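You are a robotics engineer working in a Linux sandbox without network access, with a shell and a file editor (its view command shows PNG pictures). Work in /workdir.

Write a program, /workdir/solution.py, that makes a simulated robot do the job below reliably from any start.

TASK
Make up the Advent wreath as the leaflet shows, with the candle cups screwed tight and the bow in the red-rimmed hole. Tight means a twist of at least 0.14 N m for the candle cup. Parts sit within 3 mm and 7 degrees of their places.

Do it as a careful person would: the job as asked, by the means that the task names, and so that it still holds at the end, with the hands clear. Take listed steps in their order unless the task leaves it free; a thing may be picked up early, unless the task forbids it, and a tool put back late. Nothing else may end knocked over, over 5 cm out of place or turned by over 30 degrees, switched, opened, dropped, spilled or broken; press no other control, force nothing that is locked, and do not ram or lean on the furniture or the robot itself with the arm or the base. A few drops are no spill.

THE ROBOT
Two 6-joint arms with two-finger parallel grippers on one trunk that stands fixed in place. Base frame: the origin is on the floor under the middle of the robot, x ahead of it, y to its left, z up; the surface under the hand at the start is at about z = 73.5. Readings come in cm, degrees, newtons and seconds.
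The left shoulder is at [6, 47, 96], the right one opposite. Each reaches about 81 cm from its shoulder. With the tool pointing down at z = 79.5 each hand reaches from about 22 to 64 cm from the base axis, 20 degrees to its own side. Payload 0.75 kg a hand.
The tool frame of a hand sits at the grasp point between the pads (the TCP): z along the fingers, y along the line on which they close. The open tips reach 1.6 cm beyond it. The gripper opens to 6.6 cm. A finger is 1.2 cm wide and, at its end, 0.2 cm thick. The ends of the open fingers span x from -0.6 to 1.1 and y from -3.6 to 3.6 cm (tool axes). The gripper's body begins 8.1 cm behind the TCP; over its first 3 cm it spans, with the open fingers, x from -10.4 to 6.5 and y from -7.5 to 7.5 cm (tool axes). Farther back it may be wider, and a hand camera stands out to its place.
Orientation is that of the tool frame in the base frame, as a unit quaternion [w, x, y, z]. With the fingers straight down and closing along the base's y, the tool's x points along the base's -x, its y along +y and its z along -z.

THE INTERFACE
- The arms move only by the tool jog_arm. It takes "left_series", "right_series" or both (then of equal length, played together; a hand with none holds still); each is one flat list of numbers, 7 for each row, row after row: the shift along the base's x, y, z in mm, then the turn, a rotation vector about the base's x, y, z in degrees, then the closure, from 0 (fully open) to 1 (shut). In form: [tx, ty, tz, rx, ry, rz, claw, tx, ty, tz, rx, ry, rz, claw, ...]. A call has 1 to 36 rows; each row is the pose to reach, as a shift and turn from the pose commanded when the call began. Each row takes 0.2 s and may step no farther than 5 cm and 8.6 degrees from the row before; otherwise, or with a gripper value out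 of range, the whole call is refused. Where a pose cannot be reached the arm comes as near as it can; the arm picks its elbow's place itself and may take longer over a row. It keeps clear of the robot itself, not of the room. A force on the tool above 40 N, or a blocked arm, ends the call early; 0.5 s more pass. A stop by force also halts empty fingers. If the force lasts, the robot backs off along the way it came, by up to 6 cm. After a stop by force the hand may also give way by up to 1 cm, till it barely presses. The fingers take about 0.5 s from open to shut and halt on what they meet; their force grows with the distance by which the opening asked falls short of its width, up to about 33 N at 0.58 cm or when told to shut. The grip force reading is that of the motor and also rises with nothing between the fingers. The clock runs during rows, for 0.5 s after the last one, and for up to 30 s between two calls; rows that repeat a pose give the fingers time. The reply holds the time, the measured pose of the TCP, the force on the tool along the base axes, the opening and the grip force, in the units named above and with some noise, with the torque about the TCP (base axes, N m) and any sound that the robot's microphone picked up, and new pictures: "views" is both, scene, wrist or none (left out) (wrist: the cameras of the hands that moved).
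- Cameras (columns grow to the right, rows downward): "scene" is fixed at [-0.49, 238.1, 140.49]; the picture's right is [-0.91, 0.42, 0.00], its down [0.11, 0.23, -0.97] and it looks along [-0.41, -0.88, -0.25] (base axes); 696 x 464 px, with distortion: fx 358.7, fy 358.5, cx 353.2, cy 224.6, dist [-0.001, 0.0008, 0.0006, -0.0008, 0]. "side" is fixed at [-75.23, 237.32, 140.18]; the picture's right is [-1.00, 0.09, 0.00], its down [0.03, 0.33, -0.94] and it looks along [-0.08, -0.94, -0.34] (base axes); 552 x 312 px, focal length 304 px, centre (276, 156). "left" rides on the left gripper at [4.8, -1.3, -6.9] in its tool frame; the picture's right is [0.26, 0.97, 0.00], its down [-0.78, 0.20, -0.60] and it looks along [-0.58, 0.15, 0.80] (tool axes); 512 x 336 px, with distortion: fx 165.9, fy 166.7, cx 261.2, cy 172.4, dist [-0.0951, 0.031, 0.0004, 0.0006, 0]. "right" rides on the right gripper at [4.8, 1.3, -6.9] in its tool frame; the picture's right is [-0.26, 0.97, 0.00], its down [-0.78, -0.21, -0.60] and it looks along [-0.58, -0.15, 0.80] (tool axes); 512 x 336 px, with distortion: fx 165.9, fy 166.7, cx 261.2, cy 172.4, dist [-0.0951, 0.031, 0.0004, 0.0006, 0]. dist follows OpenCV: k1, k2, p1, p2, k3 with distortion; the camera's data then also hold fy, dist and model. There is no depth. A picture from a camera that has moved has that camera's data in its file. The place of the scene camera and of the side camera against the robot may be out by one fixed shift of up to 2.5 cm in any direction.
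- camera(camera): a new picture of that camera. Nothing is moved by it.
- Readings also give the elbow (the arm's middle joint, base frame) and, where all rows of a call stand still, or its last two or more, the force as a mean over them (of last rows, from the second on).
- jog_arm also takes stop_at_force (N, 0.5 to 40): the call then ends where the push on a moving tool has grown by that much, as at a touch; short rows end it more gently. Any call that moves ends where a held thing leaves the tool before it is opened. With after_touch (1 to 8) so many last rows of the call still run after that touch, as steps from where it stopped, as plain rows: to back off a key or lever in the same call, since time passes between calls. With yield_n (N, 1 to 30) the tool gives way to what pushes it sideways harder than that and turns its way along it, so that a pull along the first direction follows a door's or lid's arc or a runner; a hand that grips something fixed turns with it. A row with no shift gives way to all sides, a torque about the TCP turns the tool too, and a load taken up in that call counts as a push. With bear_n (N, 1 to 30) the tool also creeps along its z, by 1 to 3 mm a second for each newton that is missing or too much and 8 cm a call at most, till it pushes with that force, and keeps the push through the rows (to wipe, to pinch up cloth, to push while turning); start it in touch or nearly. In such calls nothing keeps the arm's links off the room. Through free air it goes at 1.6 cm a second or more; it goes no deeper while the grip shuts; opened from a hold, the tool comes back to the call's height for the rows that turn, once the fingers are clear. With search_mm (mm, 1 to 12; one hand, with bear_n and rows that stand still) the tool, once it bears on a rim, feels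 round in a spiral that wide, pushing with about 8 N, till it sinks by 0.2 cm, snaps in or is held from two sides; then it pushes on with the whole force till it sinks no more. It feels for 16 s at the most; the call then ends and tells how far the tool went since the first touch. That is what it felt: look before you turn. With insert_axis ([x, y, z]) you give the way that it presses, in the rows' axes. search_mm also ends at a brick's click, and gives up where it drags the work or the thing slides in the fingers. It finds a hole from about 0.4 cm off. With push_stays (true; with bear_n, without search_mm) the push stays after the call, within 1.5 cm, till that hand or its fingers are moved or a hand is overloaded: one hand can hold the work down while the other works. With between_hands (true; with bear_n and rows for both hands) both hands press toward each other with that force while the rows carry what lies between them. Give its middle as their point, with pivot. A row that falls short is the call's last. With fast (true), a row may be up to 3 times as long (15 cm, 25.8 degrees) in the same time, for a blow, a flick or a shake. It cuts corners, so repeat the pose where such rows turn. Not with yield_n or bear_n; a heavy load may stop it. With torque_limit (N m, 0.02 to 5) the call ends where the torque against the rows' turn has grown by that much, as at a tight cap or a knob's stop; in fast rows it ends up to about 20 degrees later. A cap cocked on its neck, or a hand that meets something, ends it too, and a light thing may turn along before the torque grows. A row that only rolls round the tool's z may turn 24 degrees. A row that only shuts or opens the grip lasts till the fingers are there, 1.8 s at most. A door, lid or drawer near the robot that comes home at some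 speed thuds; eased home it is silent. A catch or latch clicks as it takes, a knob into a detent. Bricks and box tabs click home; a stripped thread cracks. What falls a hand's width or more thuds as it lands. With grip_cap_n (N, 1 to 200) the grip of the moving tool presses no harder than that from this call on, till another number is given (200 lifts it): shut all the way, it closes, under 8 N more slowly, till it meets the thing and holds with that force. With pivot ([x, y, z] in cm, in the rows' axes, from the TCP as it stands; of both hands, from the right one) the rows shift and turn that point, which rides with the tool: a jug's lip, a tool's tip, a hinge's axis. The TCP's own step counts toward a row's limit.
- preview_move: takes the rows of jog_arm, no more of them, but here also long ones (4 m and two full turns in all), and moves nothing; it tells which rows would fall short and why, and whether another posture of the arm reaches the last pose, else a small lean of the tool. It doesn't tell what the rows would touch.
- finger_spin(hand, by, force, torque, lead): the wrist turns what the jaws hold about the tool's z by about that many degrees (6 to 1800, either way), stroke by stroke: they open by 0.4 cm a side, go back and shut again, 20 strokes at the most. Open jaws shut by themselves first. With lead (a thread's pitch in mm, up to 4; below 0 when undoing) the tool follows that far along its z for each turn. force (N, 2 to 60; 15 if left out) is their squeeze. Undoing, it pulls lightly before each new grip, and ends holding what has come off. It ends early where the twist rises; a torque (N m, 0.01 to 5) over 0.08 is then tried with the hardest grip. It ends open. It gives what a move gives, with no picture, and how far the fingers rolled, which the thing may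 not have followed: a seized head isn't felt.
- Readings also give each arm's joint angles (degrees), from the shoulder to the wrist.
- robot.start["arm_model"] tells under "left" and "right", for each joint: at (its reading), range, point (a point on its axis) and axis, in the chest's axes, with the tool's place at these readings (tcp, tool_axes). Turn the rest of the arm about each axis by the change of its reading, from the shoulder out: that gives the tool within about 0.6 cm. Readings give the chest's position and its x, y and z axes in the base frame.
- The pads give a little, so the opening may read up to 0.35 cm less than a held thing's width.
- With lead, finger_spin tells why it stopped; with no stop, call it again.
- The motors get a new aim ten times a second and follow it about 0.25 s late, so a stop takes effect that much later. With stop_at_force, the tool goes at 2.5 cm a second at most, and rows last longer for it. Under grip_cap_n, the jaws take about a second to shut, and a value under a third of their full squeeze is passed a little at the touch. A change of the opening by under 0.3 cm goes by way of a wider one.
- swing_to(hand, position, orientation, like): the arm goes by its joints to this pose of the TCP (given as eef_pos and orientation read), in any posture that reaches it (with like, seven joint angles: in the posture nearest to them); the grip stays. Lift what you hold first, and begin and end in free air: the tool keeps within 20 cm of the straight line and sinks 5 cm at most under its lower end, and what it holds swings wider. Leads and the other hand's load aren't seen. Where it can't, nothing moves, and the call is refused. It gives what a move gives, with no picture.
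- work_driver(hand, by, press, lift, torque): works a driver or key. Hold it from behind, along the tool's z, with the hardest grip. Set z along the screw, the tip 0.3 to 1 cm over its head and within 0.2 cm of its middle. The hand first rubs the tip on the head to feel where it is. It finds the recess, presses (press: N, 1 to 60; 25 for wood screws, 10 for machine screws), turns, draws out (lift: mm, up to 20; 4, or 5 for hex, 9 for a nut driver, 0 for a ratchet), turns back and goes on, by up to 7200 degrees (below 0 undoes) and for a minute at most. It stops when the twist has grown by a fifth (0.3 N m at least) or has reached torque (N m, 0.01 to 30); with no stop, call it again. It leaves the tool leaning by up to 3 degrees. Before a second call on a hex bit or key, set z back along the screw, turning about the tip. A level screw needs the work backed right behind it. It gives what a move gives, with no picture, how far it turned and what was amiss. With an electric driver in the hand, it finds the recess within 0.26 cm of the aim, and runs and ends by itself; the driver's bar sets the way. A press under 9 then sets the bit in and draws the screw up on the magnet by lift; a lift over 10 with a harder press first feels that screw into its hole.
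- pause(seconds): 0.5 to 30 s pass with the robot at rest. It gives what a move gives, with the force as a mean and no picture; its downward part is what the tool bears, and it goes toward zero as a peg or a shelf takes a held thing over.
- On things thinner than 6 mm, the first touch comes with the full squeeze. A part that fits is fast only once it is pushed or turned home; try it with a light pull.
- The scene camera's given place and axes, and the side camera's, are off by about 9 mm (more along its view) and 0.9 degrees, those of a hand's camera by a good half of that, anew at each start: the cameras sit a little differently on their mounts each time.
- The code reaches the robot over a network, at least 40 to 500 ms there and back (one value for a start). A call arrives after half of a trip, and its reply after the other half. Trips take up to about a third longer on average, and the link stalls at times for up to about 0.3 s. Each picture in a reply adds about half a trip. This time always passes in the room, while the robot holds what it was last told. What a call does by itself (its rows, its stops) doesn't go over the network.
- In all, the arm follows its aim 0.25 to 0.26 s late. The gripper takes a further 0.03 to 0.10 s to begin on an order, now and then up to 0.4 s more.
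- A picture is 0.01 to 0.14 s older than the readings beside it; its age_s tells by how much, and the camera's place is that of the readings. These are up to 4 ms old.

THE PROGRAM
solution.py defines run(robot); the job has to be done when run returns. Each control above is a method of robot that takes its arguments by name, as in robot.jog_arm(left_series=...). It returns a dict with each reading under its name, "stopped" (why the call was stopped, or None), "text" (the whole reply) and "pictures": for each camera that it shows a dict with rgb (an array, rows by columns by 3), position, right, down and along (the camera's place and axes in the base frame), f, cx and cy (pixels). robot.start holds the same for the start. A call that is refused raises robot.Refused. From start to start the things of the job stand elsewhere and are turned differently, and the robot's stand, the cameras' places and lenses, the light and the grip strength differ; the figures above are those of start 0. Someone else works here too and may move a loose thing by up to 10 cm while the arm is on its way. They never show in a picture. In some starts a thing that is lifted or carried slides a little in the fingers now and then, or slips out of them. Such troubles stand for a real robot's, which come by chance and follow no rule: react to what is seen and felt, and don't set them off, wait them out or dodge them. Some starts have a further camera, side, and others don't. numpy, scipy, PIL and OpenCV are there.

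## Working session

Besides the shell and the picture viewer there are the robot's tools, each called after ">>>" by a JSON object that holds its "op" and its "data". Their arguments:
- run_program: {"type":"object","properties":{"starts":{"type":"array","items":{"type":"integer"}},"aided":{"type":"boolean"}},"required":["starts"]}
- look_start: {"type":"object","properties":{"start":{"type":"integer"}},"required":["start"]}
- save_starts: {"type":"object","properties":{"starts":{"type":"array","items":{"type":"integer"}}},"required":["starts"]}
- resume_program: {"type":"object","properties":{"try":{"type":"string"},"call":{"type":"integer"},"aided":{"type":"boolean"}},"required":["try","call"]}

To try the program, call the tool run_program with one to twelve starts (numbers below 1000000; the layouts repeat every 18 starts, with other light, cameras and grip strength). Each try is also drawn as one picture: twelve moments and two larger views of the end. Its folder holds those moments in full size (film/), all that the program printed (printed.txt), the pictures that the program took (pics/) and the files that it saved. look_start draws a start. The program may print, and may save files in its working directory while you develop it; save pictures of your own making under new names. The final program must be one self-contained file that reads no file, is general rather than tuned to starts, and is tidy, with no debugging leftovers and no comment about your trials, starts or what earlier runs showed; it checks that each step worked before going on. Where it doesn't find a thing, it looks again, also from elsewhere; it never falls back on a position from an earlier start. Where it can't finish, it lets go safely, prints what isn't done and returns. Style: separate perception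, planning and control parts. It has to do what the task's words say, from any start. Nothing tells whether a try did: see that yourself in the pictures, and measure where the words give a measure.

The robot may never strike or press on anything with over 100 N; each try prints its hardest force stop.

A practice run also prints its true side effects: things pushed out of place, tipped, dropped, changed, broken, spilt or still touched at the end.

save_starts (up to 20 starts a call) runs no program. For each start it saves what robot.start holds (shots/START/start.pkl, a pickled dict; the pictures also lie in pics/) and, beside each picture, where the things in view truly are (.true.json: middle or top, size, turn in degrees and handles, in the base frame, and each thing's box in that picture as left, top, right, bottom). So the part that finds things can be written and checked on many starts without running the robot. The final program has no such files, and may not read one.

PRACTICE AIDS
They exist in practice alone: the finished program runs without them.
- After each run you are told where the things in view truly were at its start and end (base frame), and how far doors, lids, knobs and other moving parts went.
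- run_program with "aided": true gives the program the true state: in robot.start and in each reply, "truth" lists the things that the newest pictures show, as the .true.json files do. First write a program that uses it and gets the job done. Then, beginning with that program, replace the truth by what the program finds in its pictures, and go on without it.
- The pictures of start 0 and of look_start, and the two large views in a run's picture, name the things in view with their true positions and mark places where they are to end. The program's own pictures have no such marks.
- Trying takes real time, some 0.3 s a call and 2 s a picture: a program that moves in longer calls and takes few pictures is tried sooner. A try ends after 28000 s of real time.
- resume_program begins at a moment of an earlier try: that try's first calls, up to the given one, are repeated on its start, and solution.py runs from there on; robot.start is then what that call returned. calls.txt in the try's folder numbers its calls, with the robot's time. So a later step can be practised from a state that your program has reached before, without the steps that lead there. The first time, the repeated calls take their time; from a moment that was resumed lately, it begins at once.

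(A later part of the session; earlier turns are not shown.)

```bash
cd /workdir; cat src/60_control.py
```

```text
# ======================================================================
# Control: moving the arms in true coordinates
# ======================================================================

class Trouble(Exception):
    """Something went otherwise than planned, and the step has to begin afresh."""


class Arms:
    """Turns true joint paths into rows, allowing for zero errors, sag and the joints' dead band."""

    SAG = np.array([0.17, 0.15])
    DEAD_BAND = np.array([0.27, 0.12, 0.38, 0.12, 0.12, 0.25])
    LOADED_BAND = 0.085
    ROWS = 36

    def __init__(self, robot, kinematics, calibration):
        self.robot, self.kinematics, self.calibration = robot, kinematics, calibration
        self.reply = robot.start
        self.aim = {side: self.reading(side) - self.sag(side, self.reading(side)) for side in SIDES}
        self.claw = dict.fromkeys(SIDES, 0.0)
        self.held = dict.fromkeys(SIDES)

    def reading(self, side):
        """Joint readings, sharpened by the finer reading of the tool's place."""
        q = np.array(self.reply[side + "_joint angles"], float)[Kinematics.MOVING]
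        place, _, pivots, spins = self.kinematics[side].chain(q)
        jacobian = np.cross(spins, place - pivots).T * RAD
        miss = np.array(self.reply[side + "_eef_pos"]) - place
        return q + jacobian.T @ np.linalg.solve(jacobian @ jacobian.T + 0.1 * np.eye(3), miss)

    def joints(self, side):
        q = self.reading(side)
        return q + self.calibration.joint_error(side, q)

    def pose(self, side):
        return self.kinematics[side].forward(self.joints(side))

    def gap(self, side):
        return self.reply[side + "_finger_gap"]

    def coming_gap(self, side):
        return self.gap(side) if self.claw[side] == 1 else OPEN * (1 - self.claw[side])

    def slipped(self, side):
        return self.held[side] is not None and self.gap(side) < 0.55 * width_of(self.held[side].kind)

    def force(self, side):  # dev
        return np.array(self.reply[side + "_wrist_force"])  # dev

    def sag(self, side, q):
        return np.r_[0, self.SAG * self.kinematics[side].load(q), 0, 0, 0]

    def dead_band(self, side, q):
        return self.DEAD_BAND + np.r_[0, self.LOADED_BAND * abs(self.kinematics[side].load(q)[0]), 0, 0, 0, 0]

    def resync(self, side):
        """Bring the idea of the commanded joints within the dead band of where the arm rests."""
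        q = self.reading(side)
        rest, room = q - self.sag(side, q), self.dead_band(side, q) + 0.1
        self.aim[side] = np.clip(self.aim[side], rest - room, rest + room)

    def views(self):
        pictures = self.reply["pictures"]
        return {side: self.calibration.adopt(View(pictures[side], side, self.reading(side), self.gap(side)))
                for side in SIDES if side in pictures}

    def look(self, sides):
        """Pictures from some hands, once they stand still."""
        still = {side + "_series": 2 * ([0.0] * 6 + [self.claw[side]]) for side in sides}
        self.reply = self.robot.jog_arm(**still, views="wrist")
        return self.views()

    def commands(self, side, path):
        """Commanded joints that bring the true joints along a path."""
        q = self.reading(side)
        play = self.aim[side] - q + self.sag(side, q)
        commands = []
        for true in path:
            wanted = true - self.calibration.joint_error(side, true)
            step = wanted - q
            share = np.clip(np.abs(step) / 0.08, 0, 1)
            play = play + share * (np.sign(step) * self.dead_band(side, wanted) - play)
            q = wanted
            commands.append(q - self.sag(side, q) + play)
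        return commands

    def subdivide(self, side, commands, pace):
        """Add commands in between so that no row is longer than the pace allows."""
        forward = self.kinematics[side].forward
        dense, previous = [], self.aim[side]
        for q in commands:
            fine = np.linspace(previous, q, 2 + int(np.abs(q - previous).max() / 2))
            poses = [forward(point) for point in fine]
            cost = np.cumsum([0] + [max(norm(b[0] - a[0]) / 4.5, norm(turn_vector(b[1] @ a[1].T)) / 7.8,
                                        np.abs(fine[1] - fine[0]).max() / 10) / pace
                                    for a, b in zip(poses, poses[1:])]) + 1e-6 * np.arange(len(fine))
            shares = np.interp(np.linspace(0, cost[-1], 1 + int(np.ceil(cost[-1])))[1:], cost,
                               np.linspace(0, 1, len(fine)))
            dense += [previous + share * (q - previous) for share in shares]
            previous = q
        return dense

    def send(self, side, commands, picture=False, **options):
        """Play commanded joints as rows. Returns False if they were stopped."""
        forward = self.kinematics[side].forward
        for first in range(0, len(commands), self.ROWS):
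            chunk = commands[first:first + self.ROWS]
            origin, axes = forward(self.aim[side])
            series = [float(value) for place, turned in map(forward, chunk)
                      for value in (*(10 * (place - origin)), *turn_vector(turned @ axes.T), self.claw[side])]
            if picture and first + self.ROWS >= len(commands):
                options["views"] = "wrist"
            self.reply = self.robot.jog_arm(**{side + "_series": series}, **options)
            self.aim[side] = chunk[-1]
            if self.reply["stopped"]:
                self.resync(side)
                return False
        return True

    def follow(self, side, path, pace=1.0, settle=1, learn=0.5, **options):
        """Run a true joint path; in free air, learn from where it ends. Returns False if it was stopped."""
        commands = self.subdivide(side, self.commands(side, path), pace)
        if not self.send(side, commands + commands[-1:] * settle, **options):
            return False
        self.aim[side] = self.aim[side] - learn * np.clip(path[-1] - self.joints(side), -1.5, 1.5)
        return True

    def line(self, side, place, axes=None, step=1.5):
        """True joint path along a straight line from the present pose, or None if it leaves the reach."""
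        origin, start = self.pose(side)
        spin = np.zeros(3) if axes is None else turn_vector(axes @ start.T)
        count = int(np.ceil(max(norm(place - origin) / step, norm(spin) / 6, 1e-3)))
        path, previous = [], self.joints(side)
        for share in np.arange(1, count + 1) / count:
            previous = self.kinematics[side].inverse(origin + share * (place - origin), turn(share * spin) @ start,
                                                     previous)
            if previous is None:
                return None
            path.append(previous)
        return path

    def point(self, side, local):
        place, axes = self.pose(side)
        return place + axes @ local

    def nudge(self, side, shift=(0, 0, 0), spin=(0, 0, 0), rows=1, hold=0, **options):
        """Plain rows from the commanded pose, for work in contact."""
        shift, spin = np.asarray(shift, float), np.asarray(spin, float)
        shares = np.minimum(np.arange(1, rows + hold + 1) / rows, 1)
        series = [float(value) for share in shares for value in (*(10 * share * shift), *(share * spin),
                                                                  self.claw[side])]
        place, axes = self.kinematics[side].forward(self.aim[side])
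        aim = self.kinematics[side].inverse(place + shift, turn(spin) @ axes, self.aim[side])
        if aim is not None:
            self.aim[side] = aim
        self.reply = self.robot.jog_arm(**{side + "_series": series}, **options)
        if self.reply["stopped"] or "bear_n" in options:
            self.resync(side)
        return self.reply

    def set_gap(self, side, gap, hold=1, **options):
        self.claw[side] = float(np.clip(1 - gap / OPEN, 0, 1))
        return self.nudge(side, hold=hold, **options)

    def slide(self, side, shift, pace=0.4, **options):
        """Shift the tool along a straight line. Returns False if it can't or was stopped."""
        path = self.line(side, self.pose(side)[0] + shift)
        return path is not None and self.follow(side, path, pace, **options)

    def lower(self, side, local, depth, lag):
        """Go down in small steps till a point has sunk by a depth or trails its command by a lag. Returns how far."""
        start, asked, sunk = self.point(side, local)[2], 0.0, 0.0
        while sunk < depth and asked - sunk < lag:
            self.nudge(side, -0.25 * UP, rows=2)
            asked, sunk = asked + 0.25, start - self.point(side, local)[2]
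            trace("      lower", asked, round(sunk, 2), self.point(side, local), self.force(side), self.gap(side))  # dev
        return sunk


class Plumb:
    """Lands a held part's foot on a spot. Each joint always arrives from one side, so errors repeat and are learnt."""

    BACK_OFF = np.array([0.5, 0.4, 0.5, 0.7, 0.5, 0.7])

    def __init__(self, arms, side, axes):
        self.arms, self.side, self.axes = arms, side, axes
        self.error, self.rehearsals = np.zeros(3), 0
        place, _, pivots, spins = arms.kinematics[side].chain(arms.joints(side))
        rising = np.linalg.solve(np.vstack([np.cross(spins, place - pivots).T, spins.T]), np.r_[UP, 0, 0, 0])
        self.back_off = np.copysign(self.BACK_OFF, rising)

    def foot(self):
        return self.arms.point(self.side, self.arms.held[self.side].foot)

    def down(self, goal, run):
        """Postures that bring the foot straight down onto a goal."""
        place, q = goal - self.error - self.axes @ self.arms.held[self.side].foot, self.arms.joints(self.side)
        path = [self.arms.kinematics[self.side].inverse(place + height * UP, self.axes, q)
                for height in np.linspace(run, 0, 1 + int(np.ceil(run / 0.3)))]
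        if any(posture is None for posture in path):
            raise Trouble("out of reach")
        return path

    def land(self, goal, run):
        """Rise, back off and come down the last run to a goal. Returns how far from it the foot ends."""
        arms, side = self.arms, self.side
        rise = arms.line(side, arms.pose(side)[0] + max(goal[2] + run - self.foot()[2], 0.1) * UP, step=0.7) or []
        path = self.down(goal, run)
        if not arms.follow(side, rise + 2 * [path[0] + self.back_off] + path, learn=0):
            raise Trouble(arms.reply["stopped"])
        return self.foot() - goal

    def rehearse(self, goal, run):
        miss = self.land(goal, run)
        self.rehearsals += 1
        self.error += miss * max(0.6, 1 / self.rehearsals)
        return miss

    def sway(self, depth, width):
        """Go on down by a depth while the last joint, which has least play, swings the foot to and fro."""
        arms, side = self.arms, self.side
        place, axes = arms.kinematics[side].forward(arms.aim[side])
        low = arms.kinematics[side].inverse(place - depth * UP, axes, arms.aim[side])
        if low is None:
            raise Trouble("out of reach")
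        rows = np.arange(1, 19)
        commands = np.linspace(arms.aim[side], low, len(rows) + 1)[1:]
        swing = min(width / max(abs(arms.held[side].foot[0]), 0.3) / RAD, 8.5)
        commands[:, 5] += swing * np.minimum(1, np.minimum(rows / 3, (19 - rows) / 6)) * np.sin(rows * np.pi / 3)
        if not arms.send(side, [*commands, low]):
            raise Trouble(arms.reply["stopped"])

    def feel(self):
        """Bear down lightly and feel round for the way in."""
        self.arms.nudge(self.side, rows=2, bear_n=4, search_mm=4, insert_axis=[0, 0, -1])

    def enter(self, mouth):
        """Lower the foot into a mouth, and on till it is home. Returns False if it stands on the rim instead."""
        kind = self.arms.held[self.side].kind
        for _ in range(3):
            miss = self.rehearse(mouth + 0.25 * UP, 1.5)
            trace("    dry", 10 * miss)  # dev
            if norm(miss) < 0.1:
                break
        self.land(mouth - 0.3 * UP, 2.05)
        trace("    landed", 10 * (self.foot() - mouth) @ frame(UP, self.axes[:, 1]), self.arms.force(self.side))  # dev
        if kind == "cup":
            self.feel()
            trace("    felt", 10 * (self.foot() - mouth), said(self.arms.reply))  # dev
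            return self.foot()[2] < mouth[2] - 0.33
        for depth, width, least in ((0.25, 0.45, 0.35), (0.8, 0.2, 0.85)):
            self.sway(depth, width)
            trace("    swayed", 10 * (self.foot() - mouth) @ frame(UP, self.axes[:, 1]), self.arms.force(self.side))  # dev
            if self.foot()[2] > mouth[2] - least:
                return False
        home = mouth[2] - HANDLING[kind].depth + (0.3 if kind in PICKS else -0.1)
        for _ in range(3):
            if self.foot()[2] > home + 0.15:
                self.sway(min(self.foot()[2] - home, 0.6), 0.1)
                trace("    in", 10 * (self.foot() - mouth) @ frame(UP, self.axes[:, 1]), self.arms.force(self.side))  # dev
        return True


class Screwing:
    """Turns a cup clockwise stroke by stroke, learning to keep the fingers on its axis."""

    RUN_IN, RISE, PUSH = 8.0, 0.5, 0.2
    # Twists (N m) over that of turning freely: still loose, suspect, tight enough with a margin, and tight for certain.
    LOOSE, SUSPECT, TIGHT, FIRM = 0.08, 0.1, 0.2, 0.26

    def __init__(self, arms, side, pivot, span):
        self.arms, self.side, self.pivot = arms, side, pivot
        self.axes = arms.pose(side)[1]
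        self.ends = np.array([span[0], span[1] - self.RUN_IN])
        self.errors = np.zeros((2, 3))
        self.free, self.turned = [], 0.0

    def angle(self):
        return turn_vector(self.arms.pose(self.side)[1] @ self.axes.T)[2]

    def miss(self):
        return self.arms.point(self.side, CUP_PAD) - self.pivot

    def twist(self):
        """The torque of the wrist's last joint, its own friction included."""
        return -np.dot(self.arms.reply[self.side + "_wrist_torque"], self.arms.pose(self.side)[1][:, 2])

    def path(self, angles, heights, step):
        """Postures through some angles and heights."""
        stations = np.r_[0, np.cumsum(np.maximum(np.ceil(np.abs(np.diff(angles)) / step), 1))]
        path, q = [], self.arms.joints(self.side)
        for station in np.arange(stations[-1]) + 1:
            angle, height = np.interp(station, stations, angles), np.interp(station, stations, heights)
            error = [np.interp(angle, self.ends, column) for column in self.errors.T]
            axes = about_z(angle) @ self.axes
            q = self.arms.kinematics[self.side].inverse(self.pivot + height * UP - error - axes @ CUP_PAD, axes, q)
            if q is None:
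                raise Trouble("out of reach")
            path.append(q)
        return path

    def wind_back(self):
        """Let go, swing back, and grip anew."""
        arms, side, start = self.arms, self.side, self.ends[1]
        arms.set_gap(side, opening("cup"), hold=0)
        for _ in range(3):
            now = self.angle()
            path = self.path([now, now, start + self.RUN_IN, start], [0, self.RISE, self.RISE, 0], 7.5)
            path.insert(-2, path[-3])
            if not arms.follow(side, path, learn=0):
                raise Trouble(arms.reply["stopped"])
            miss = self.miss()
            self.errors += 0.8 * miss
            trace("      back", miss, arms.force(side))  # dev
            if norm(miss) < 0.2:
                break
        self.free = self.free or [self.twist()]
        arms.set_gap(side, 0, hold=0, grip_cap_n=40)
        if not 0.8 < arms.gap(side) / width_of("cup") < 1.2:
            raise Trouble("the fingers missed the cup")

    def excess(self):
        return self.twist() - np.median(self.free)

    def turn(self, most, step=4.0, **options):
        """Turn on by an angle, or to the end of the stroke. Returns False if that was stopped."""
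        arms, side, start = self.arms, self.side, self.angle()
        path = self.path([start, max(self.ends[0], start - most)], [-self.PUSH / 2, -self.PUSH / (1 + (most < 20))], step)
        ran = arms.follow(side, path, settle=0, learn=0, **options)
        if ran and most > 90:
            self.errors[0, :2] += 0.6 * self.miss()[:2]
        self.turned += start - self.angle()
        trace("    turned %d %d" % (start - self.angle(), self.turned), ran, "twist %.2f excess %.2f" % (self.twist(), self.excess()), self.miss(), arms.gap(side))  # dev
        return ran

    def stroke(self):
        """One stroke, begun gently. Returns whether the cup turned freely all the way."""
        self.wind_back()
        for most, torque in ((12, 0.3), (360, 0.12)):
            if not self.turn(most, torque_limit=torque) or self.excess() > self.SUSPECT + 0.1 * (len(self.free) < 3):
                return False
            self.free.append(self.twist())
        return True

    def creep(self):
        """Turn in small steps. Returns the twist that the cup bore at the end."""
        twists = []
        while len(twists) < 10:
            if self.angle() < self.ends[0] + 4:
                self.wind_back()
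            self.turn(4, 2)
            twists.append(self.excess())
            if len(twists) >= 2 and min(twists[-2:]) > self.FIRM:
                return min(twists[-2:])
            if len(twists) >= 3 and np.mean(twists[-3:]) > self.TIGHT or len(twists) >= 4 and np.mean(twists[-4:]) < self.LOOSE:
                break
        return np.mean(twists[-3:])

    def tighten(self):
        """Screw the cup down. Returns whether it got tight."""
        slips = []
        while self.turned < 1700:
            if self.stroke():
                continue
            twist = self.creep()
            trace("    crept", twist, len(self.free), np.median(self.free))  # dev
            slips += [twist] * bool(twist > self.LOOSE + 0.04)
            if twist > self.TIGHT or len(slips) >= 3 and np.mean(slips[-3:]) > 0.15:
                return True
        return False
```

```bash
cd /workdir; sed -n 1,300p src/70_task.py
```

```text
# ======================================================================
# The job
# ======================================================================

TABLE = 73.5
# The leaflet's steps in their order, as sites and the parts that go there; far sites come before near ones.
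STEPS = [(8, "cup"), (5, "cup"), (12, "cup"), (1, "cup"), (0, "bow"),
         (9, "cone"), (11, "cone"), (4, "cone"), (2, "cone"), (7, "gold"), (6, "gold"), (10, "red"), (3, "red"),
         (8, "purple"), (5, "purple"), (12, "pink"), (1, "purple")]
KIT = collections.Counter(kind for _, kind in STEPS)
OUTWARD = {"left": 1, "right": -1}


class Job:
    def __init__(self, robot):
        self.kinematics = {side: Kinematics(robot.start, side) for side in SIDES}
        self.calibration = Calibration(self.kinematics, TABLE)
        self.arms = Arms(robot, self.kinematics, self.calibration)
        self.troubles = Trouble, robot.Refused
        self.homes = {side: self.kinematics[side].inverse([28, 36 * OUTWARD[side], TABLE + 29], tool_axes(0))
                      for side in SIDES}
        self.world = self.planner = None
        self.white, self.open_views = {}, {}
        self.attempted = self.lost = None
        self.troubles_in_a_row, self.spinning = 0, False

    # ---- Getting about

    def travel(self, side, route, picture=False):
        """Go through the postures of a route."""
        if route is None:
            raise Trouble("no way to move the %s arm" % side)
        pace = 1.0 if self.arms.held[side] is None else 0.7
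        for leg, posture in enumerate(route, 1):
            last = leg == len(route)
            if not self.arms.follow(side, [posture], pace, settle=2 * last, picture=picture and last):
                raise Trouble(self.arms.reply["stopped"])
        trace("    travel", side, len(route), route[-1].round(), (self.arms.joints(side) - route[-1]).round(1))  # dev
        (place, axes), (wanted, wanted_axes) = self.arms.pose(side), self.kinematics[side].forward(route[-1])
        if norm(place - wanted) > 2.5 or norm(turn_vector(axes @ wanted_axes.T)) > 8:
            raise Trouble("the %s arm fell short" % side)
        self.check_grip(side)

    def reach(self, side, place, axes, picture=False):
        goal = self.planner.joints(side, place, axes)
        if np.isnan(goal).any():
            raise Trouble("out of reach")
        self.travel(side, self.planner.route(side, goal), picture)

    def slide(self, side, shift, pace=0.4, **options):
        if not self.arms.slide(side, shift, pace, **options):
            raise Trouble(self.arms.reply["stopped"] or "out of reach")
        self.check_grip(side)

    def park(self, side):
        if np.abs(self.arms.joints(side) - self.homes[side]).max() > 5:
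            self.travel(side, self.planner.route(side, self.homes[side]))

    def check_grip(self, side):
        if self.arms.slipped(side):
            raise Trouble("the %s slipped out" % self.arms.held[side].kind)

    # ---- Looking

    def seen(self, views):
        """Views with their material maps, and with the other hand's fingers masked."""
        return {side: covered(prepared(view, self.white[side]),
                              finger_hulls(*self.arms.pose(other(side)), self.arms.gap(other(side))))
                for side, view in views.items()}

    def look_from(self, side, route):
        self.travel(side, route, picture=True)
        return self.seen(self.arms.views())[side]

    def calibrate(self):
        """Find the wreath, and learn each arm's errors by looking at its marks from many sides."""
        arms, calibration = self.arms, self.calibration
        views = list(arms.views().values())
        for view in views:
            calibration.observe(view)

        def glance(side, place, axes):
            posture = self.kinematics[side].inverse(place, axes)
            if posture is not None and arms.follow(side, [posture], settle=2, picture=True):
                views.append(arms.views()[side])
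                calibration.observe(views[-1])

        for side, out in OUTWARD.items():
            arms.follow(other(side), [self.homes[other(side)]])
            arms.claw[side] = 0.6
            for x, y, azimuth in itertools.product((34, 40), (5, -8, 18), (0, -50)):
                if not calibration.found:
                    glance(side, [x, out * y, TABLE + 30], tool_axes(out * azimuth))
            for x, y, z, azimuth, lean, roll in (
                    (-5, 8, 20.5, 0, 0, 0), (-5, 8, 18.5, -110, 0, 0), (-7, 3, 15.5, 45, 0, 0), (-10, 4, 12.5, -30, 20, 0),
                    (-2, -1, 14.5, -50, 28, 0), (-6, 14, 16.5, 0, 0, -25), (-12, 14, 17.5, 0, 0, 18)):
                if calibration.found:
                    glance(side, calibration.values[:3] + [x, out * y, z],
                           about_z(out * azimuth) @ about(0, out * roll) @ tool_axes(0, lean))
        arms.follow("right", [self.homes["right"]])
        if not calibration.found:
            raise Trouble("the wreath is not to be seen")
        self.world = World(calibration)
        self.planner = Planner(arms, self.world)
        middle = self.world.centre - World.RIM * UP
        self.white = {side: board_chroma([view for view in views if view.side == side], middle) for side in SIDES}
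        views = [prepared(calibration.locate(view), self.white[view.side]) for view in views]
        self.open_views = {view.side: view for view in views[:2]}
        return views

    def scan(self, views, centre=None, radius=0.0):
        """Add to some views till they show the table, or what lies round a centre, and all that looks like an unknown
        part from several sides."""
        world, views = self.world, list(views)
        sides = [side for side in SIDES if self.arms.held[side] is None]
        points = world.level(1.5)[::12, ::12].reshape(-1, 3)
        reaches = np.array([norm((points - self.kinematics[side].shoulder)[:, :2]) for side in sides])
        wanted = (reaches.min(axis=0) < 74) & (world.fixed_distance(points + 4 * UP) > -2.5)
        if centre is not None:
            wanted &= norm((points - centre)[:, :2]) < radius
        for index, side in enumerate(sides):
            mine = points[wanted & (reaches.argmin(axis=0) == index)]
            for _ in range(20 * (len(mine) > 3)):
                earlier, need = [], 1.3 + (2.7 * hints(views, world, mine) if views else np.zeros(len(mine)))
                for view in views:
                    shown, sights = showing(view, mine)
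                    need = np.maximum(need - (shown * novelty(sights, earlier))[0], 0)
                    earlier += [(shown, sights)] * bool(shown.any())
                if need.sum() < 4:
                    break
                try:
                    self.park(other(side))
                    self.arms.claw[side] = 0.0
                    posture, gain = self.planner.survey_pose(side, self.open_views[side], mine, need, earlier)
                    trace("    scan", side, round(need.sum()), round(gain), len(mine))  # dev
                    if gain < 3 + 0.012 * len(mine):
                        break
                    views.append(self.look_from(side, self.planner.route(side, posture)))
                except self.troubles as trouble:
                    trace("  SCAN TROUBLE", trouble)  # dev
                    self.back_away(side)
        return views

    def missing(self):
        known = self.world.parts() + [held for held in self.arms.held.values() if held is not None]
        return KIT - collections.Counter(part.kind for part in known)

    def survey(self, views):
        """Map the table and find all the parts."""
        world = self.world
        views = self.scan(views)
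        world.map_leaflet(views)
        world.loose = detect(views, world, KIT, world.area)
        trace("survey0", len(views), self.missing(), keep=(views, copy.deepcopy(world)))  # dev
        if self.missing():
            views += self.search()
        world.map_ground(views)
        trace("survey", len(views), self.missing(), keep=(views, copy.deepcopy(world)))  # dev

    def search(self, centre=None, radius=14.0):
        """Look afresh for the parts that aren't accounted for, round a centre or everywhere. Returns the views."""
        views = self.scan([], centre, radius)
        if views:
            self.world.loose += detect(views, self.world, self.missing(), self.world.area)
        trace("search", centre, len(views), self.missing(), keep=(views, copy.deepcopy(self.world)))  # dev
        return views

    def inspect(self, side, part):
        """A loose part as two close views show it."""
        world, views = self.world, []
        rivals = [rival for rival in world.parts(part) if norm(rival.centre - part.centre) < 12]

        def dislike(sights):
            cost = ((angle_between(sights, UP) - (55 if part.kind in CANDLES else 38)) / 18) ** 2
            for view in views:
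                cost += 4 * ramp(angle_between(sights, view.place - part.centre), 60, 15)
            for rival in rivals:
                centres, radii = rival.spheres()
                gaps = norm(np.cross(sights[:, None], centres - part.centre)) - radii - part.shape.width
                cost += 1.5 * ramp(gaps.min(axis=1), 0.7, -1)
            return cost

        self.park(other(side))
        self.arms.claw[side] = 0.4
        for _ in range(2):
            views.append(self.look_from(side, self.planner.vantage(side, part.centre, 13 + part.shape.middle, dislike, (part,))))
        if world.on_wreath(part.centre):
            self.track(without(views, [part]))
        found = fit_resting(part.kind, views, part.centre, world, rivals)
        trace("  inspect", part.kind, found.centre, found.centre - part.centre, round(found.tilt), round(found.quality, 2), keep=(views, found, part, rivals))  # dev
        world.loose.remove(part)
        if found.quality < 0.3 or any(rival.distance(found.centre) < 0 for rival in rivals):
            self.lost = part.centre
            raise Trouble("the %s is no longer there" % part.kind)
        world.loose.append(found)
        for rival in rivals:
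            if rival in world.loose and norm(rival.centre - found.centre) < 8:
                better = fit_resting(rival.kind, views, rival.centre, world, world.parts(rival))
                trace("    rival", rival.kind, better.centre - rival.centre, round(rival.tilt), round(better.tilt), round(rival.quality, 2), round(better.quality, 2))  # dev
                if better.quality > max(0.5, 0.8 * rival.quality) and norm(better.centre - rival.centre) < 1.5:
                    world.loose[world.loose.index(rival)] = better
        return found

    def track(self, views, slide=1.2, twist=4.0):
        """Follow the wreath, which slides on the board when it is worked on."""
        shift, turned = fit_wreath(views, self.world, slide, twist)
        self.world.centre, self.world.yaw = self.world.centre + shift, self.world.yaw + turned

    def find_wreath(self):
        """Measure anew where the wreath lies, however far it went."""
        views = self.scan([], self.world.centre, 24)
        if views:
            self.world.centre = ring_centre(views, self.world)
            self.track(views, 1.0, 30)
            self.track(views, 0.6, 4)
        trace("  wreath", self.world.centre, self.world.yaw, keep=(views, copy.deepcopy(self.world)))  # dev

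    # ---- Taking and leaving parts

    def plan(self, planning, *arguments):
        """The best move by a way of planning, as if the idle arm were parked; with less room if there is no other."""
        self.planner.alone = True
        for self.planner.leeway in (0.15, 0.5, 1.0):
            move = planning(*arguments)
            if move is not None:
                break
        self.planner.alone = False
        return move

    def choose(self, site, kind):
        """The part to go on with, freshly measured: one that is on the wreath already, else the handiest."""
        world = self.world

        def spare():
            return [part for part in world.loose if part.kind == kind and not any(
                world.sits(part, there) for there, its in STEPS if its == kind and there != site)]

        if not spare():
            self.search()
        parts = sorted(spare(), key=lambda part: norm(part.centre - world.site(site)))
        if not parts:
            raise Trouble("no %s to be found" % kind)
        first = [part for part in parts if world.on_wreath(part.centre)]
        move = None if first else self.plan(self.planner.next_move, site, parts)
        if move is not None:
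            return self.inspect(move.side, move.part)
        part = (first or parts)[0]
        return self.inspect(min(SIDES, key=lambda side: norm(self.kinematics[side].shoulder - part.centre)), part)

    def grasp(self, move):
        """Close the fingers on a part, as planned."""
        if move is None:
            raise Trouble("the part is out of reach")
        arms, world = self.arms, self.world
        side, part, (place, axes) = move.side, move.part, move.pose
        trace("  move", side, round(move.cost, 1), self.planner.leeway, move.grip.centre, move.grip.axis, move.goal and move.goal.centre)  # dev
        self.park(other(side))
        self.attempted = move.pose
        arms.claw[side] = 1 - opening(part.kind) / OPEN
        self.reach(side, place + STAND_OFF * way_out(axes), axes, picture=True)
        view = among(self.seen(arms.views())[side], part.kind, part.centre, world.parts(part))
        shift, fits = offset_of(part, view, 0.7)
        trace("  pregrasp", shift, round(fits, 2), keep=([view], part.moved(shift, np.eye(3))))  # dev
        if fits < 0.15:
            raise Trouble("the %s has moved" % part.kind)
        place = place + shift * [1, 1, 0.5]
        for back in (1.8, 0.0):
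            self.slide(side, place + back * way_out(axes) - arms.pose(side)[0], 0.3, learn=0.8 * (back > 0))
        trace("  at", arms.pose(side)[0] - place, arms.force(side))  # dev
        arms.set_gap(side, 0, hold=3, grip_cap_n=HANDLING[part.kind].squeeze)
        trace("  gap", arms.gap(side), arms.reply[side + "_grasp_force"])  # dev
        if not 0.7 < arms.gap(side) / width_of(part.kind) < 1.2:
            raise Trouble("the fingers missed the %s" % part.kind)
        world.loose.remove(part)
        arms.held[side] = move.grip

    def let_go(self, side):
        """Open the fingers and draw them away."""
        arms = self.arms
        arms.set_gap(side, min(arms.gap(side) + 1.2, OPEN), hold=2)
        arms.resync(side)
        self.slide(side, STAND_OFF * way_out(arms.pose(side)[1]), 0.3)

    def hand_over(self, side, part):
        """Count what a hand holds as loose again, in a given pose."""
        self.arms.held[side] = None
        self.world.loose.append(part)
        return part

    def put_down(self, side, rest):
        """Set the held part on the board."""
        if rest is None:
            raise Trouble("nowhere to put it down")
        arms = self.arms
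        tool = arms.pose(side)
        views = list(self.seen(arms.look([side])).values())
        found = fit_held(arms.held[side].moved(*tool), views, tool, 0.6)
        trace("  in hand", found.within(*tool).centre - arms.held[side].centre, angle_between(found.within(*tool).axis, arms.held[side].axis), round(found.quality, 2), keep=(views, found))  # dev
```

```bash
cd /workdir; sed -n 300,600p src/70_task.py; cat dev/tr.py dev/ed.py dev/build.py dev/kp.py
```

```text
        trace("  in hand", found.within(*tool).centre - arms.held[side].centre, angle_between(found.within(*tool).axis, arms.held[side].axis), round(found.quality, 2), keep=(views, found))  # dev
        if found.quality > 0.3 and found.kind in PICKS:
            arms.held[side] = found.within(*tool)
        held = arms.held[side]
        for lift in (0.0, 0.4, 0.8, 1.5):
            (cost,), (place,), (axes,) = self.planner.best_poses(side, rest.moved(lift * UP, np.eye(3)), [held])
            if np.isfinite(cost):
                break
        else:
            raise Trouble("no way to put the %s down" % held.kind)
        self.attempted = place, axes
        self.reach(side, place + 4 * UP, axes)
        self.slide(side, place + 0.9 * UP - arms.pose(side)[0], 0.3, learn=0)
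        arms.lower(side, np.zeros(3), 2.2 + lift, 0.3)
        self.hand_over(side, Part(held.kind, np.r_[held.moved(*arms.pose(side)).centre[:2], rest.centre[2]], rest.axis))
        self.let_go(side)

    # ---- Fitting parts to the wreath

    def sightings(self, side, site, part):
        """Both hands' views, lined up on a site, and how far the site lies from where it was thought to be."""
        views = self.seen(self.arms.look(SIDES))
        own, far = views[side], views[other(side)]
        masked = without((own, far), [part], 0.12)
        self.track(masked)
        target = self.world.topmost(site)
        shifts, fits = zip(*(offset_of(target, view, 0.5) for view in masked))
        trace("    site", shifts[0], shifts[1], np.round(fits, 2), self.world.centre, self.world.yaw, keep=([own, far], target, part, shifts, self.arms.pose(side)))  # dev
        if min(fits) < 0.2:
            return None, None
        sight, far_sight = (unit(target.centre - view.place) for view in (own, far))
        across = np.vstack([basis(far_sight), UP])
        offset = shifts[0] + sight * np.linalg.lstsq(
            across @ sight[:, None], across @ (shifts[1] - shifts[0]) - [0, 0, shifts[1][2]], rcond=None)[0]
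        far.place = far.place + basis(far_sight).T @ basis(far_sight) @ (offset - shifts[1])
        return [own, far], offset

    def measure(self, side, site, spread):
        """Measure the held part against its site. Returns the site's offset, as this hand's readings have it, or None
        if the site isn't seen."""
        arms = self.arms
        expected = arms.held[side].moved(*arms.pose(side))
        views, offset = self.sightings(side, site, expected)
        if views is None:
            return None
        rivals = self.world.parts()
        views = [among(view, expected.kind, expected.centre, rivals) for view in views]
        found = fit_held(expected, views, views[0].tool, spread)
        if found.quality < 0.4:
            found = max(found, fit_held(expected, views, views[0].tool, 1.5), key=lambda part: part.quality)
        trace("    held", "foot", found.foot - expected.foot, "tilt", round(found.tilt, 1), "q", round(found.quality, 2), "offset", offset, keep=(views, found))  # dev
        if found.quality < 0.2:
            raise Trouble("the %s sits askew in the fingers" % found.kind)
        arms.held[side] = found.within(*views[0].tool)
        return offset

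    def mouth(self, site, kind):
        return self.world.seat(site, kind).foot + HANDLING[kind].depth * UP

    def lookout(self, site, held, axes):
        """Where a part's foot waits so that its own hand's camera sees the site."""
        aside = 2.0 * unit(axes @ (held.foot - CAMERA) * [1, 1, 0]) * (held.kind == "cup")
        return self.mouth(site, held.kind) + 1.4 * UP + aside

    def hover(self, side, site, offset, like=None):
        """Bring the held part upright over its site. Returns the plumb that lowers it from there."""
        held = self.arms.held[side]
        for self.planner.leeway in (0.15, 0.5):
            self.planner.alone = like is None
            (cost,), (place,), (axes,) = self.planner.seating(side, site, [held], like)
            self.planner.alone = False
            if np.isfinite(cost):
                self.attempted = place, axes
                self.reach(side, self.lookout(site, held, axes) + offset + 0.6 * UP - axes @ held.foot, axes)
                return Plumb(self.arms, side, axes)
        raise Trouble("the %s can't be put in as it is held" % held.kind)

    def watch(self, side, site):
        """Post the other hand where it sees the site and the held part's foot from a second side."""
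        arms = self.arms
        target = self.mouth(site, arms.held[side].kind) + 0.5 * UP
        place, axes = arms.pose(side)
        own = azimuth_of(place + axes @ CAMERA - target)

        def dislike(sights):
            return ((angle_between(sights, UP) - 58) / 11) ** 2 + 4 * np.cos((azimuth_of(sights) - own) * RAD) ** 2

        arms.claw[other(side)] = 0.9
        self.travel(other(side), self.planner.vantage(other(side), target, 14, dislike))

    def insert(self, side, site):
        """Put the held part into its site. Returns the mouth that it went into."""
        arms, kind = self.arms, self.arms.held[side].kind
        plumb, offset = self.hover(side, site, 0), 0
        self.watch(side, site)
        asides = itertools.cycle((0, 0, 0.09, -0.09, 0, 0.17, -0.17))
        spread, tolerance, unseen = 0.8, 3.0, 0
        for _ in range(16):
            plumb.rehearse(self.lookout(site, arms.held[side], plumb.axes) + offset, 0.6)
            measured = self.measure(side, site, spread)
            if measured is None:
                unseen += 1
                if unseen > 2:
                    raise Trouble("the site is not to be seen")
                if unseen == 2:
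                    self.slide(side, STAND_OFF * UP)
                    self.park(other(side))
                    self.find_wreath()
                    self.park(other(side))
                    plumb, offset = self.hover(side, site, 0), 0
                self.watch(side, site)
                continue
            offset, spread = measured, 0.4
            if angle_between(plumb.axes @ arms.held[side].axis, UP) > tolerance:
                plumb, tolerance = self.hover(side, site, offset, plumb.axes), tolerance + 0.7
                continue
            mouth, tolerance = self.mouth(site, kind) + offset, 3.5
            if plumb.enter(mouth + next(asides) * frame(UP, plumb.axes[:, 1])[:, 0]):
                return mouth
        raise Trouble("the %s won't go in" % kind)

    def screw(self, side, cup, pivot):
        """Screw the gripped cup tight; the pads belong on a pivot on its axis."""
        axes = self.arms.pose(side)[1]
        self.park(other(side))
        screwing = Screwing(self.arms, side, pivot, self.planner.sweep(side, cup, pivot, axes))
        trace("    span", screwing.ends, "lean", angle_between(axes[:, 2], -UP), screwing.miss(), self.arms.joints(side))  # dev
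        self.spinning = not screwing.tighten()
        if self.spinning:
            raise Trouble("the cup won't get tight")

    def confirm(self, site, part):
        """Look whether a part that was let go sits in its place."""
        world = self.world
        sides = [side for side in SIDES if norm(self.arms.pose(side)[0] - part.centre) < 22]
        views = list(self.seen(self.arms.look(sides)).values())
        self.track(without(views, [part]))
        found = fit_seated(world.seat(site, part.kind), views, world.parts(part))
        trace("  confirm", found.centre - world.seat(site, part.kind).centre, round(found.quality, 2), true_of(part.kind, part.centre), true_of("ring", part.centre), keep=(views, found))  # dev
        return found.quality > 0.3 and world.sits(found, site)

    # ---- The steps

    def advance(self, site, kind):
        """Make one move towards filling a site. Returns the part if it is in its place then."""
        arms, world = self.arms, self.world
        part = self.choose(site, kind)
        rides = self.spinning and part.centre[2] > world.seat(site, kind).centre[2] + 0.35
        in_place = world.sits(part, site) and not rides
        if in_place and kind != "cup":
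            return part
        move = self.plan(self.planner.regrip, part) if in_place else self.plan(self.planner.next_move, site, [part])
        self.grasp(move)
        side, level, self.spinning = move.side, part.foot[2], False
        if not in_place:
            self.slide(side, 5 * UP, 0.25)
            if move.goal is not None:
                return self.put_down(side, move.goal)
            level = self.insert(side, site)[2] - 0.5
        foot = arms.point(side, arms.held[side].foot)
        part = self.hand_over(side, world.seat(site, kind))
        if kind == "cup":
            self.screw(side, part, np.r_[foot[:2], level + (CUP_PAD - move.grip.foot) @ move.grip.axis])
        self.let_go(side)
        return part if self.confirm(site, part) else None

    def back_away(self, side):
        """Free a hand from whatever it ran into."""
        arms = self.arms
        arms.resync(side)
        if arms.slipped(side):
            arms.held[side], self.lost = None, arms.pose(side)[0]
        if arms.held[side] is None and arms.claw[side] == 1:
            arms.set_gap(side, min(arms.gap(side) + 1.2, OPEN), hold=2)
        if arms.pose(side)[0][2] < self.world.board + 20:
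            arms.slide(side, self.planner.escape(side), 0.3)

    def recover(self):
        """After trouble: get both hands clear, put down what they hold, and look for what was lost."""
        if self.attempted is not None:
            self.planner.shunned.append(self.attempted)
        self.attempted = None
        for side in SIDES:
            if self.arms.held[side] is not None and self.troubles_in_a_row > 3:
                self.arms.held[side], self.lost = None, self.arms.pose(side)[0]
            self.back_away(side)
        for side in SIDES:
            if self.arms.held[side] is not None:
                self.park(other(side))
                self.planner.leeway = 0.5
                self.put_down(side, self.planner.somewhere(side))
        if self.lost is not None:
            centre, self.lost = self.lost, None
            self.search(centre)
        self.troubles_in_a_row = 0

    def fill(self, site, kind):
        """Go on trying till a site holds its part."""
        self.planner.shunned, self.spinning = [], False
        for _ in range(10):
            try:
                if self.troubles_in_a_row:
                    self.recover()
                trace("STEP", site, kind)  # dev
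                part = self.advance(site, kind)
            except self.troubles as trouble:
                trace("  TROUBLE", trouble)  # dev
                self.troubles_in_a_row += 1
                continue
            if part is not None:
                self.world.loose.remove(part)
                self.world.seated.setdefault(site, []).append(kind)
                return

    def undone(self):
        return [(site, kind) for site, kind in STEPS if kind not in self.world.seated.get(site, ())]

    def fill_all(self):
        for site, kind in self.undone():
            if kind not in CANDLES or self.world.seated.get(site):
                self.fill(site, kind)

    def look_over(self):
        """Look at the whole wreath; a part that isn't plainly in its place counts as loose again."""
        world = self.world
        views = self.scan([], world.centre, 16)
        self.track(views)
        for site in [site for site, kinds in world.seated.items() if kinds and kinds[-1] != "cup"]:
            kind = world.seated[site].pop()
            seat = world.seat(site, kind)
            found = fit_seated(seat, best_views(views, seat.centre) or views, world.parts())
            trace("  over", site, kind, found.centre - seat.centre, round(found.quality, 2))  # dev
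            if found.quality > 0.2 and norm(found.centre - seat.centre) < 0.8:
                world.seated[site].append(kind)
            else:
                world.loose.append(seat)
        trace("looked over", self.undone(), keep=(views, copy.deepcopy(world)))  # dev

    def withdraw(self):
        """End with both hands empty and clear."""
        for _ in range(6):
            try:
                if self.troubles_in_a_row:
                    self.lost = None
                    self.recover()
                for side in SIDES:
                    self.park(side)
                return
            except self.troubles:
                self.troubles_in_a_row += 1

    def make_up(self):
        try:
            self.survey(self.calibrate())
            self.fill_all()
            self.look_over()
            self.fill_all()
        except self.troubles as trouble:
            print("Stopped:", trouble)
            self.troubles_in_a_row += 1
        if self.world is None:
            print("Not done: the whole wreath")
            return
        self.withdraw()
        left = ["%s at %d degrees" % (kind, BEARINGS[site]) for site, kind in self.undone()]
        print("Not done: " + ", ".join(left) if left else "The wreath is made up.")


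def run(robot):
    Job(robot).make_up()

import os as _os, pickle as _pk, traceback as _tb, time as _time
np.set_printoptions(precision=2,suppress=True,linewidth=220)
_LOG=open('dev.log','w'); _KEEP=open('keep.pkl','wb'); _R=[None]; _N=[0]
def _plain(x):
    if isinstance(x,View):
        d={k:v for k,v in x.__dict__.items() if k not in('maps','rgb','clear')}; d['png']=cv2.imencode('.png',x.rgb)[1]; d['clearpng']=cv2.imencode('.png',x.clear)[1]; return ('View',d)
    if isinstance(x,Part): return ('Part',(x.kind,x.centre,x.axis,x.quality))
    if isinstance(x,World): return ('World',{k:_plain(v) for k,v in x.__dict__.items() if k!='cells'})
    if isinstance(x,(list,tuple)): return [_plain(v) for v in x]
    return x
def trace(*a,keep=None):
    tag=''
    if keep is not None:
        tag='#%d'%_N[0]; _N[0]+=1; _pk.dump((a[0].strip(),_plain(keep),_R[0].job.white,_R[0].truth),_KEEP); _KEEP.flush()
    print('[%d]'%_R[0].n,*[('%.2f'%x if isinstance(x,float) else x) for x in a],tag,file=_LOG,flush=True)
class Rec:
    def __init__(s,robot):
        s._r=robot; s.start=robot.start; s.Refused=robot.Refused; s.n=0; s.truth=None; s.pics=0; s.log=open('calls.pkl','wb')
    def __getattr__(s,n):
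        f=getattr(s._r,n)
        def g(**kw):
            s.n+=1; t0=_time.time(); r=f(**kw); r['wall']=_time.time()-t0; s.pics+=len(r.get('pictures') or ())
            if r.get('pictures') and r.get('truth'): s.truth=r['truth']
            _pk.dump((s.n,n,kw,{k:v for k,v in r.items() if k not in('pictures','truth')}),s.log)
            if r.get('stopped') or 'sound' in r['text'] or 'short' in r['text']: trace('      !!',said(r))
            return r
        return g
def true_of(name,near):
    T=_R[0].truth or []; T=T['things'] if isinstance(T,dict) else T
    name={'red':'red b','purple':'purple c'}.get(name,name); t=[x for x in T if name in x['name']]
    if not t: return None
    x=min(t,key=lambda x:norm(np.array(x['centre'])-near)); return x['centre'],x['yaw'],x['tilt']
START=int(_os.getcwd().split('start')[-1]) if 'start' in _os.getcwd() else -1
def said(r): return ' / '.join(l for l in r['text'].split('\n') if not l.startswith(('left_','right_','chest','time','left joints','right joints','truth')))[:400]
def exp(job): job.make_up()
class Enough(BaseException): pass
_adv=Job.advance; _T0=_time.time(); LIMIT=7200
def _advance(job,site,kind):
    if _time.time()-_T0>LIMIT: raise Enough
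    trace('TIME',round(_time.time()-_T0),round(job.arms.reply['time']),'cpu',round(_time.process_time()))
    try: return _adv(job,site,kind)
    except job.troubles: raise
    except Exception: trace('CRASH',_tb.format_exc()); raise Trouble('crash')
Job.advance=_advance
def run(robot):
    _R[0]=robot=Rec(robot); t0=_time.time()
    try:
        robot.job=job=Job(robot); exp(job)
    except Enough: print('enough')
    except Exception: trace(_tb.format_exc()); print(_tb.format_exc()[-200:])
    trace('END calls',robot.n,'pics',robot.pics,'wall',round(_time.time()-t0),'cpu',round(_time.process_time())); robot.log.close()
def sub(f,a,b):
    f='/workdir/'+f; s=open(f).read(); assert s.count(a)==1,(f,a,s.count(a)); open(f,'w').write(s.replace(a,b))
def block(f,start,end,new):
    f='/workdir/'+f; s=open(f).read(); a=s.index(start); b=s.index(end,a+1) if end else len(s); open(f,'w').write(s[:a]+new+s[b:])
P='src/40_perception.py'; W='src/45_world.py'; L='src/50_planning.py'; C='src/60_control.py'; T='src/70_task.py'; S='src/20_shapes.py'
import sys,glob,re
src=''.join(open(f).read() for f in sorted(glob.glob('/workdir/src/*.py')))
open('/workdir/dev/sol.py','w').write(src+'\ndef trace(*a,**k): pass\n')
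if sys.argv[1:]:
    out=src+'\n'+''.join(open('/workdir/dev/'+f).read() for f in sys.argv[1:])
else:
    out=''.join(l for l in src.splitlines(True) if not l.rstrip().endswith('# dev'))
open('/workdir/solution.py','w').write(out)
from viz import *
from calls import stream
def unplain(x,white):
    if isinstance(x,tuple) and len(x)==2 and x[0]=='View':
        v=View.__new__(View); d=dict(x[1]); v.rgb=cv2.imdecode(d.pop('png'),1); cl=cv2.imdecode(d.pop('clearpng'),0); v.__dict__.update(d)
        v.maps=np.uint8(255*material_maps(v.rgb,white[v.side])); v.clear=cl; return v
    if isinstance(x,tuple) and len(x)==2 and x[0]=='Part': return Part(*x[1])
    if isinstance(x,tuple) and len(x)==2 and x[0]=='World':
        w=World.__new__(World); w.__dict__.update({k:unplain(v,white) for k,v in x[1].items()})
        w.cells=np.stack(np.meshgrid(*(np.arange(l,h,w.CELL) for l,h in w.area.T),indexing='ij'),axis=-1); return w
    if isinstance(x,list): return [unplain(v,white) for v in x]
    return x
class Keep:
    def __init__(s,run): s.K=stream(f'/workdir/runs/{run}/keep.pkl')
    def __getitem__(s,i): t,x,white,truth=s.K[i]; return unplain(x,white)
    def tags(s,tag): return [i for i,k in enumerate(s.K) if k[0]==tag]
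    def truth(s,i): T=s.K[i][3] or []; return T['things'] if isinstance(T,dict) else T
```

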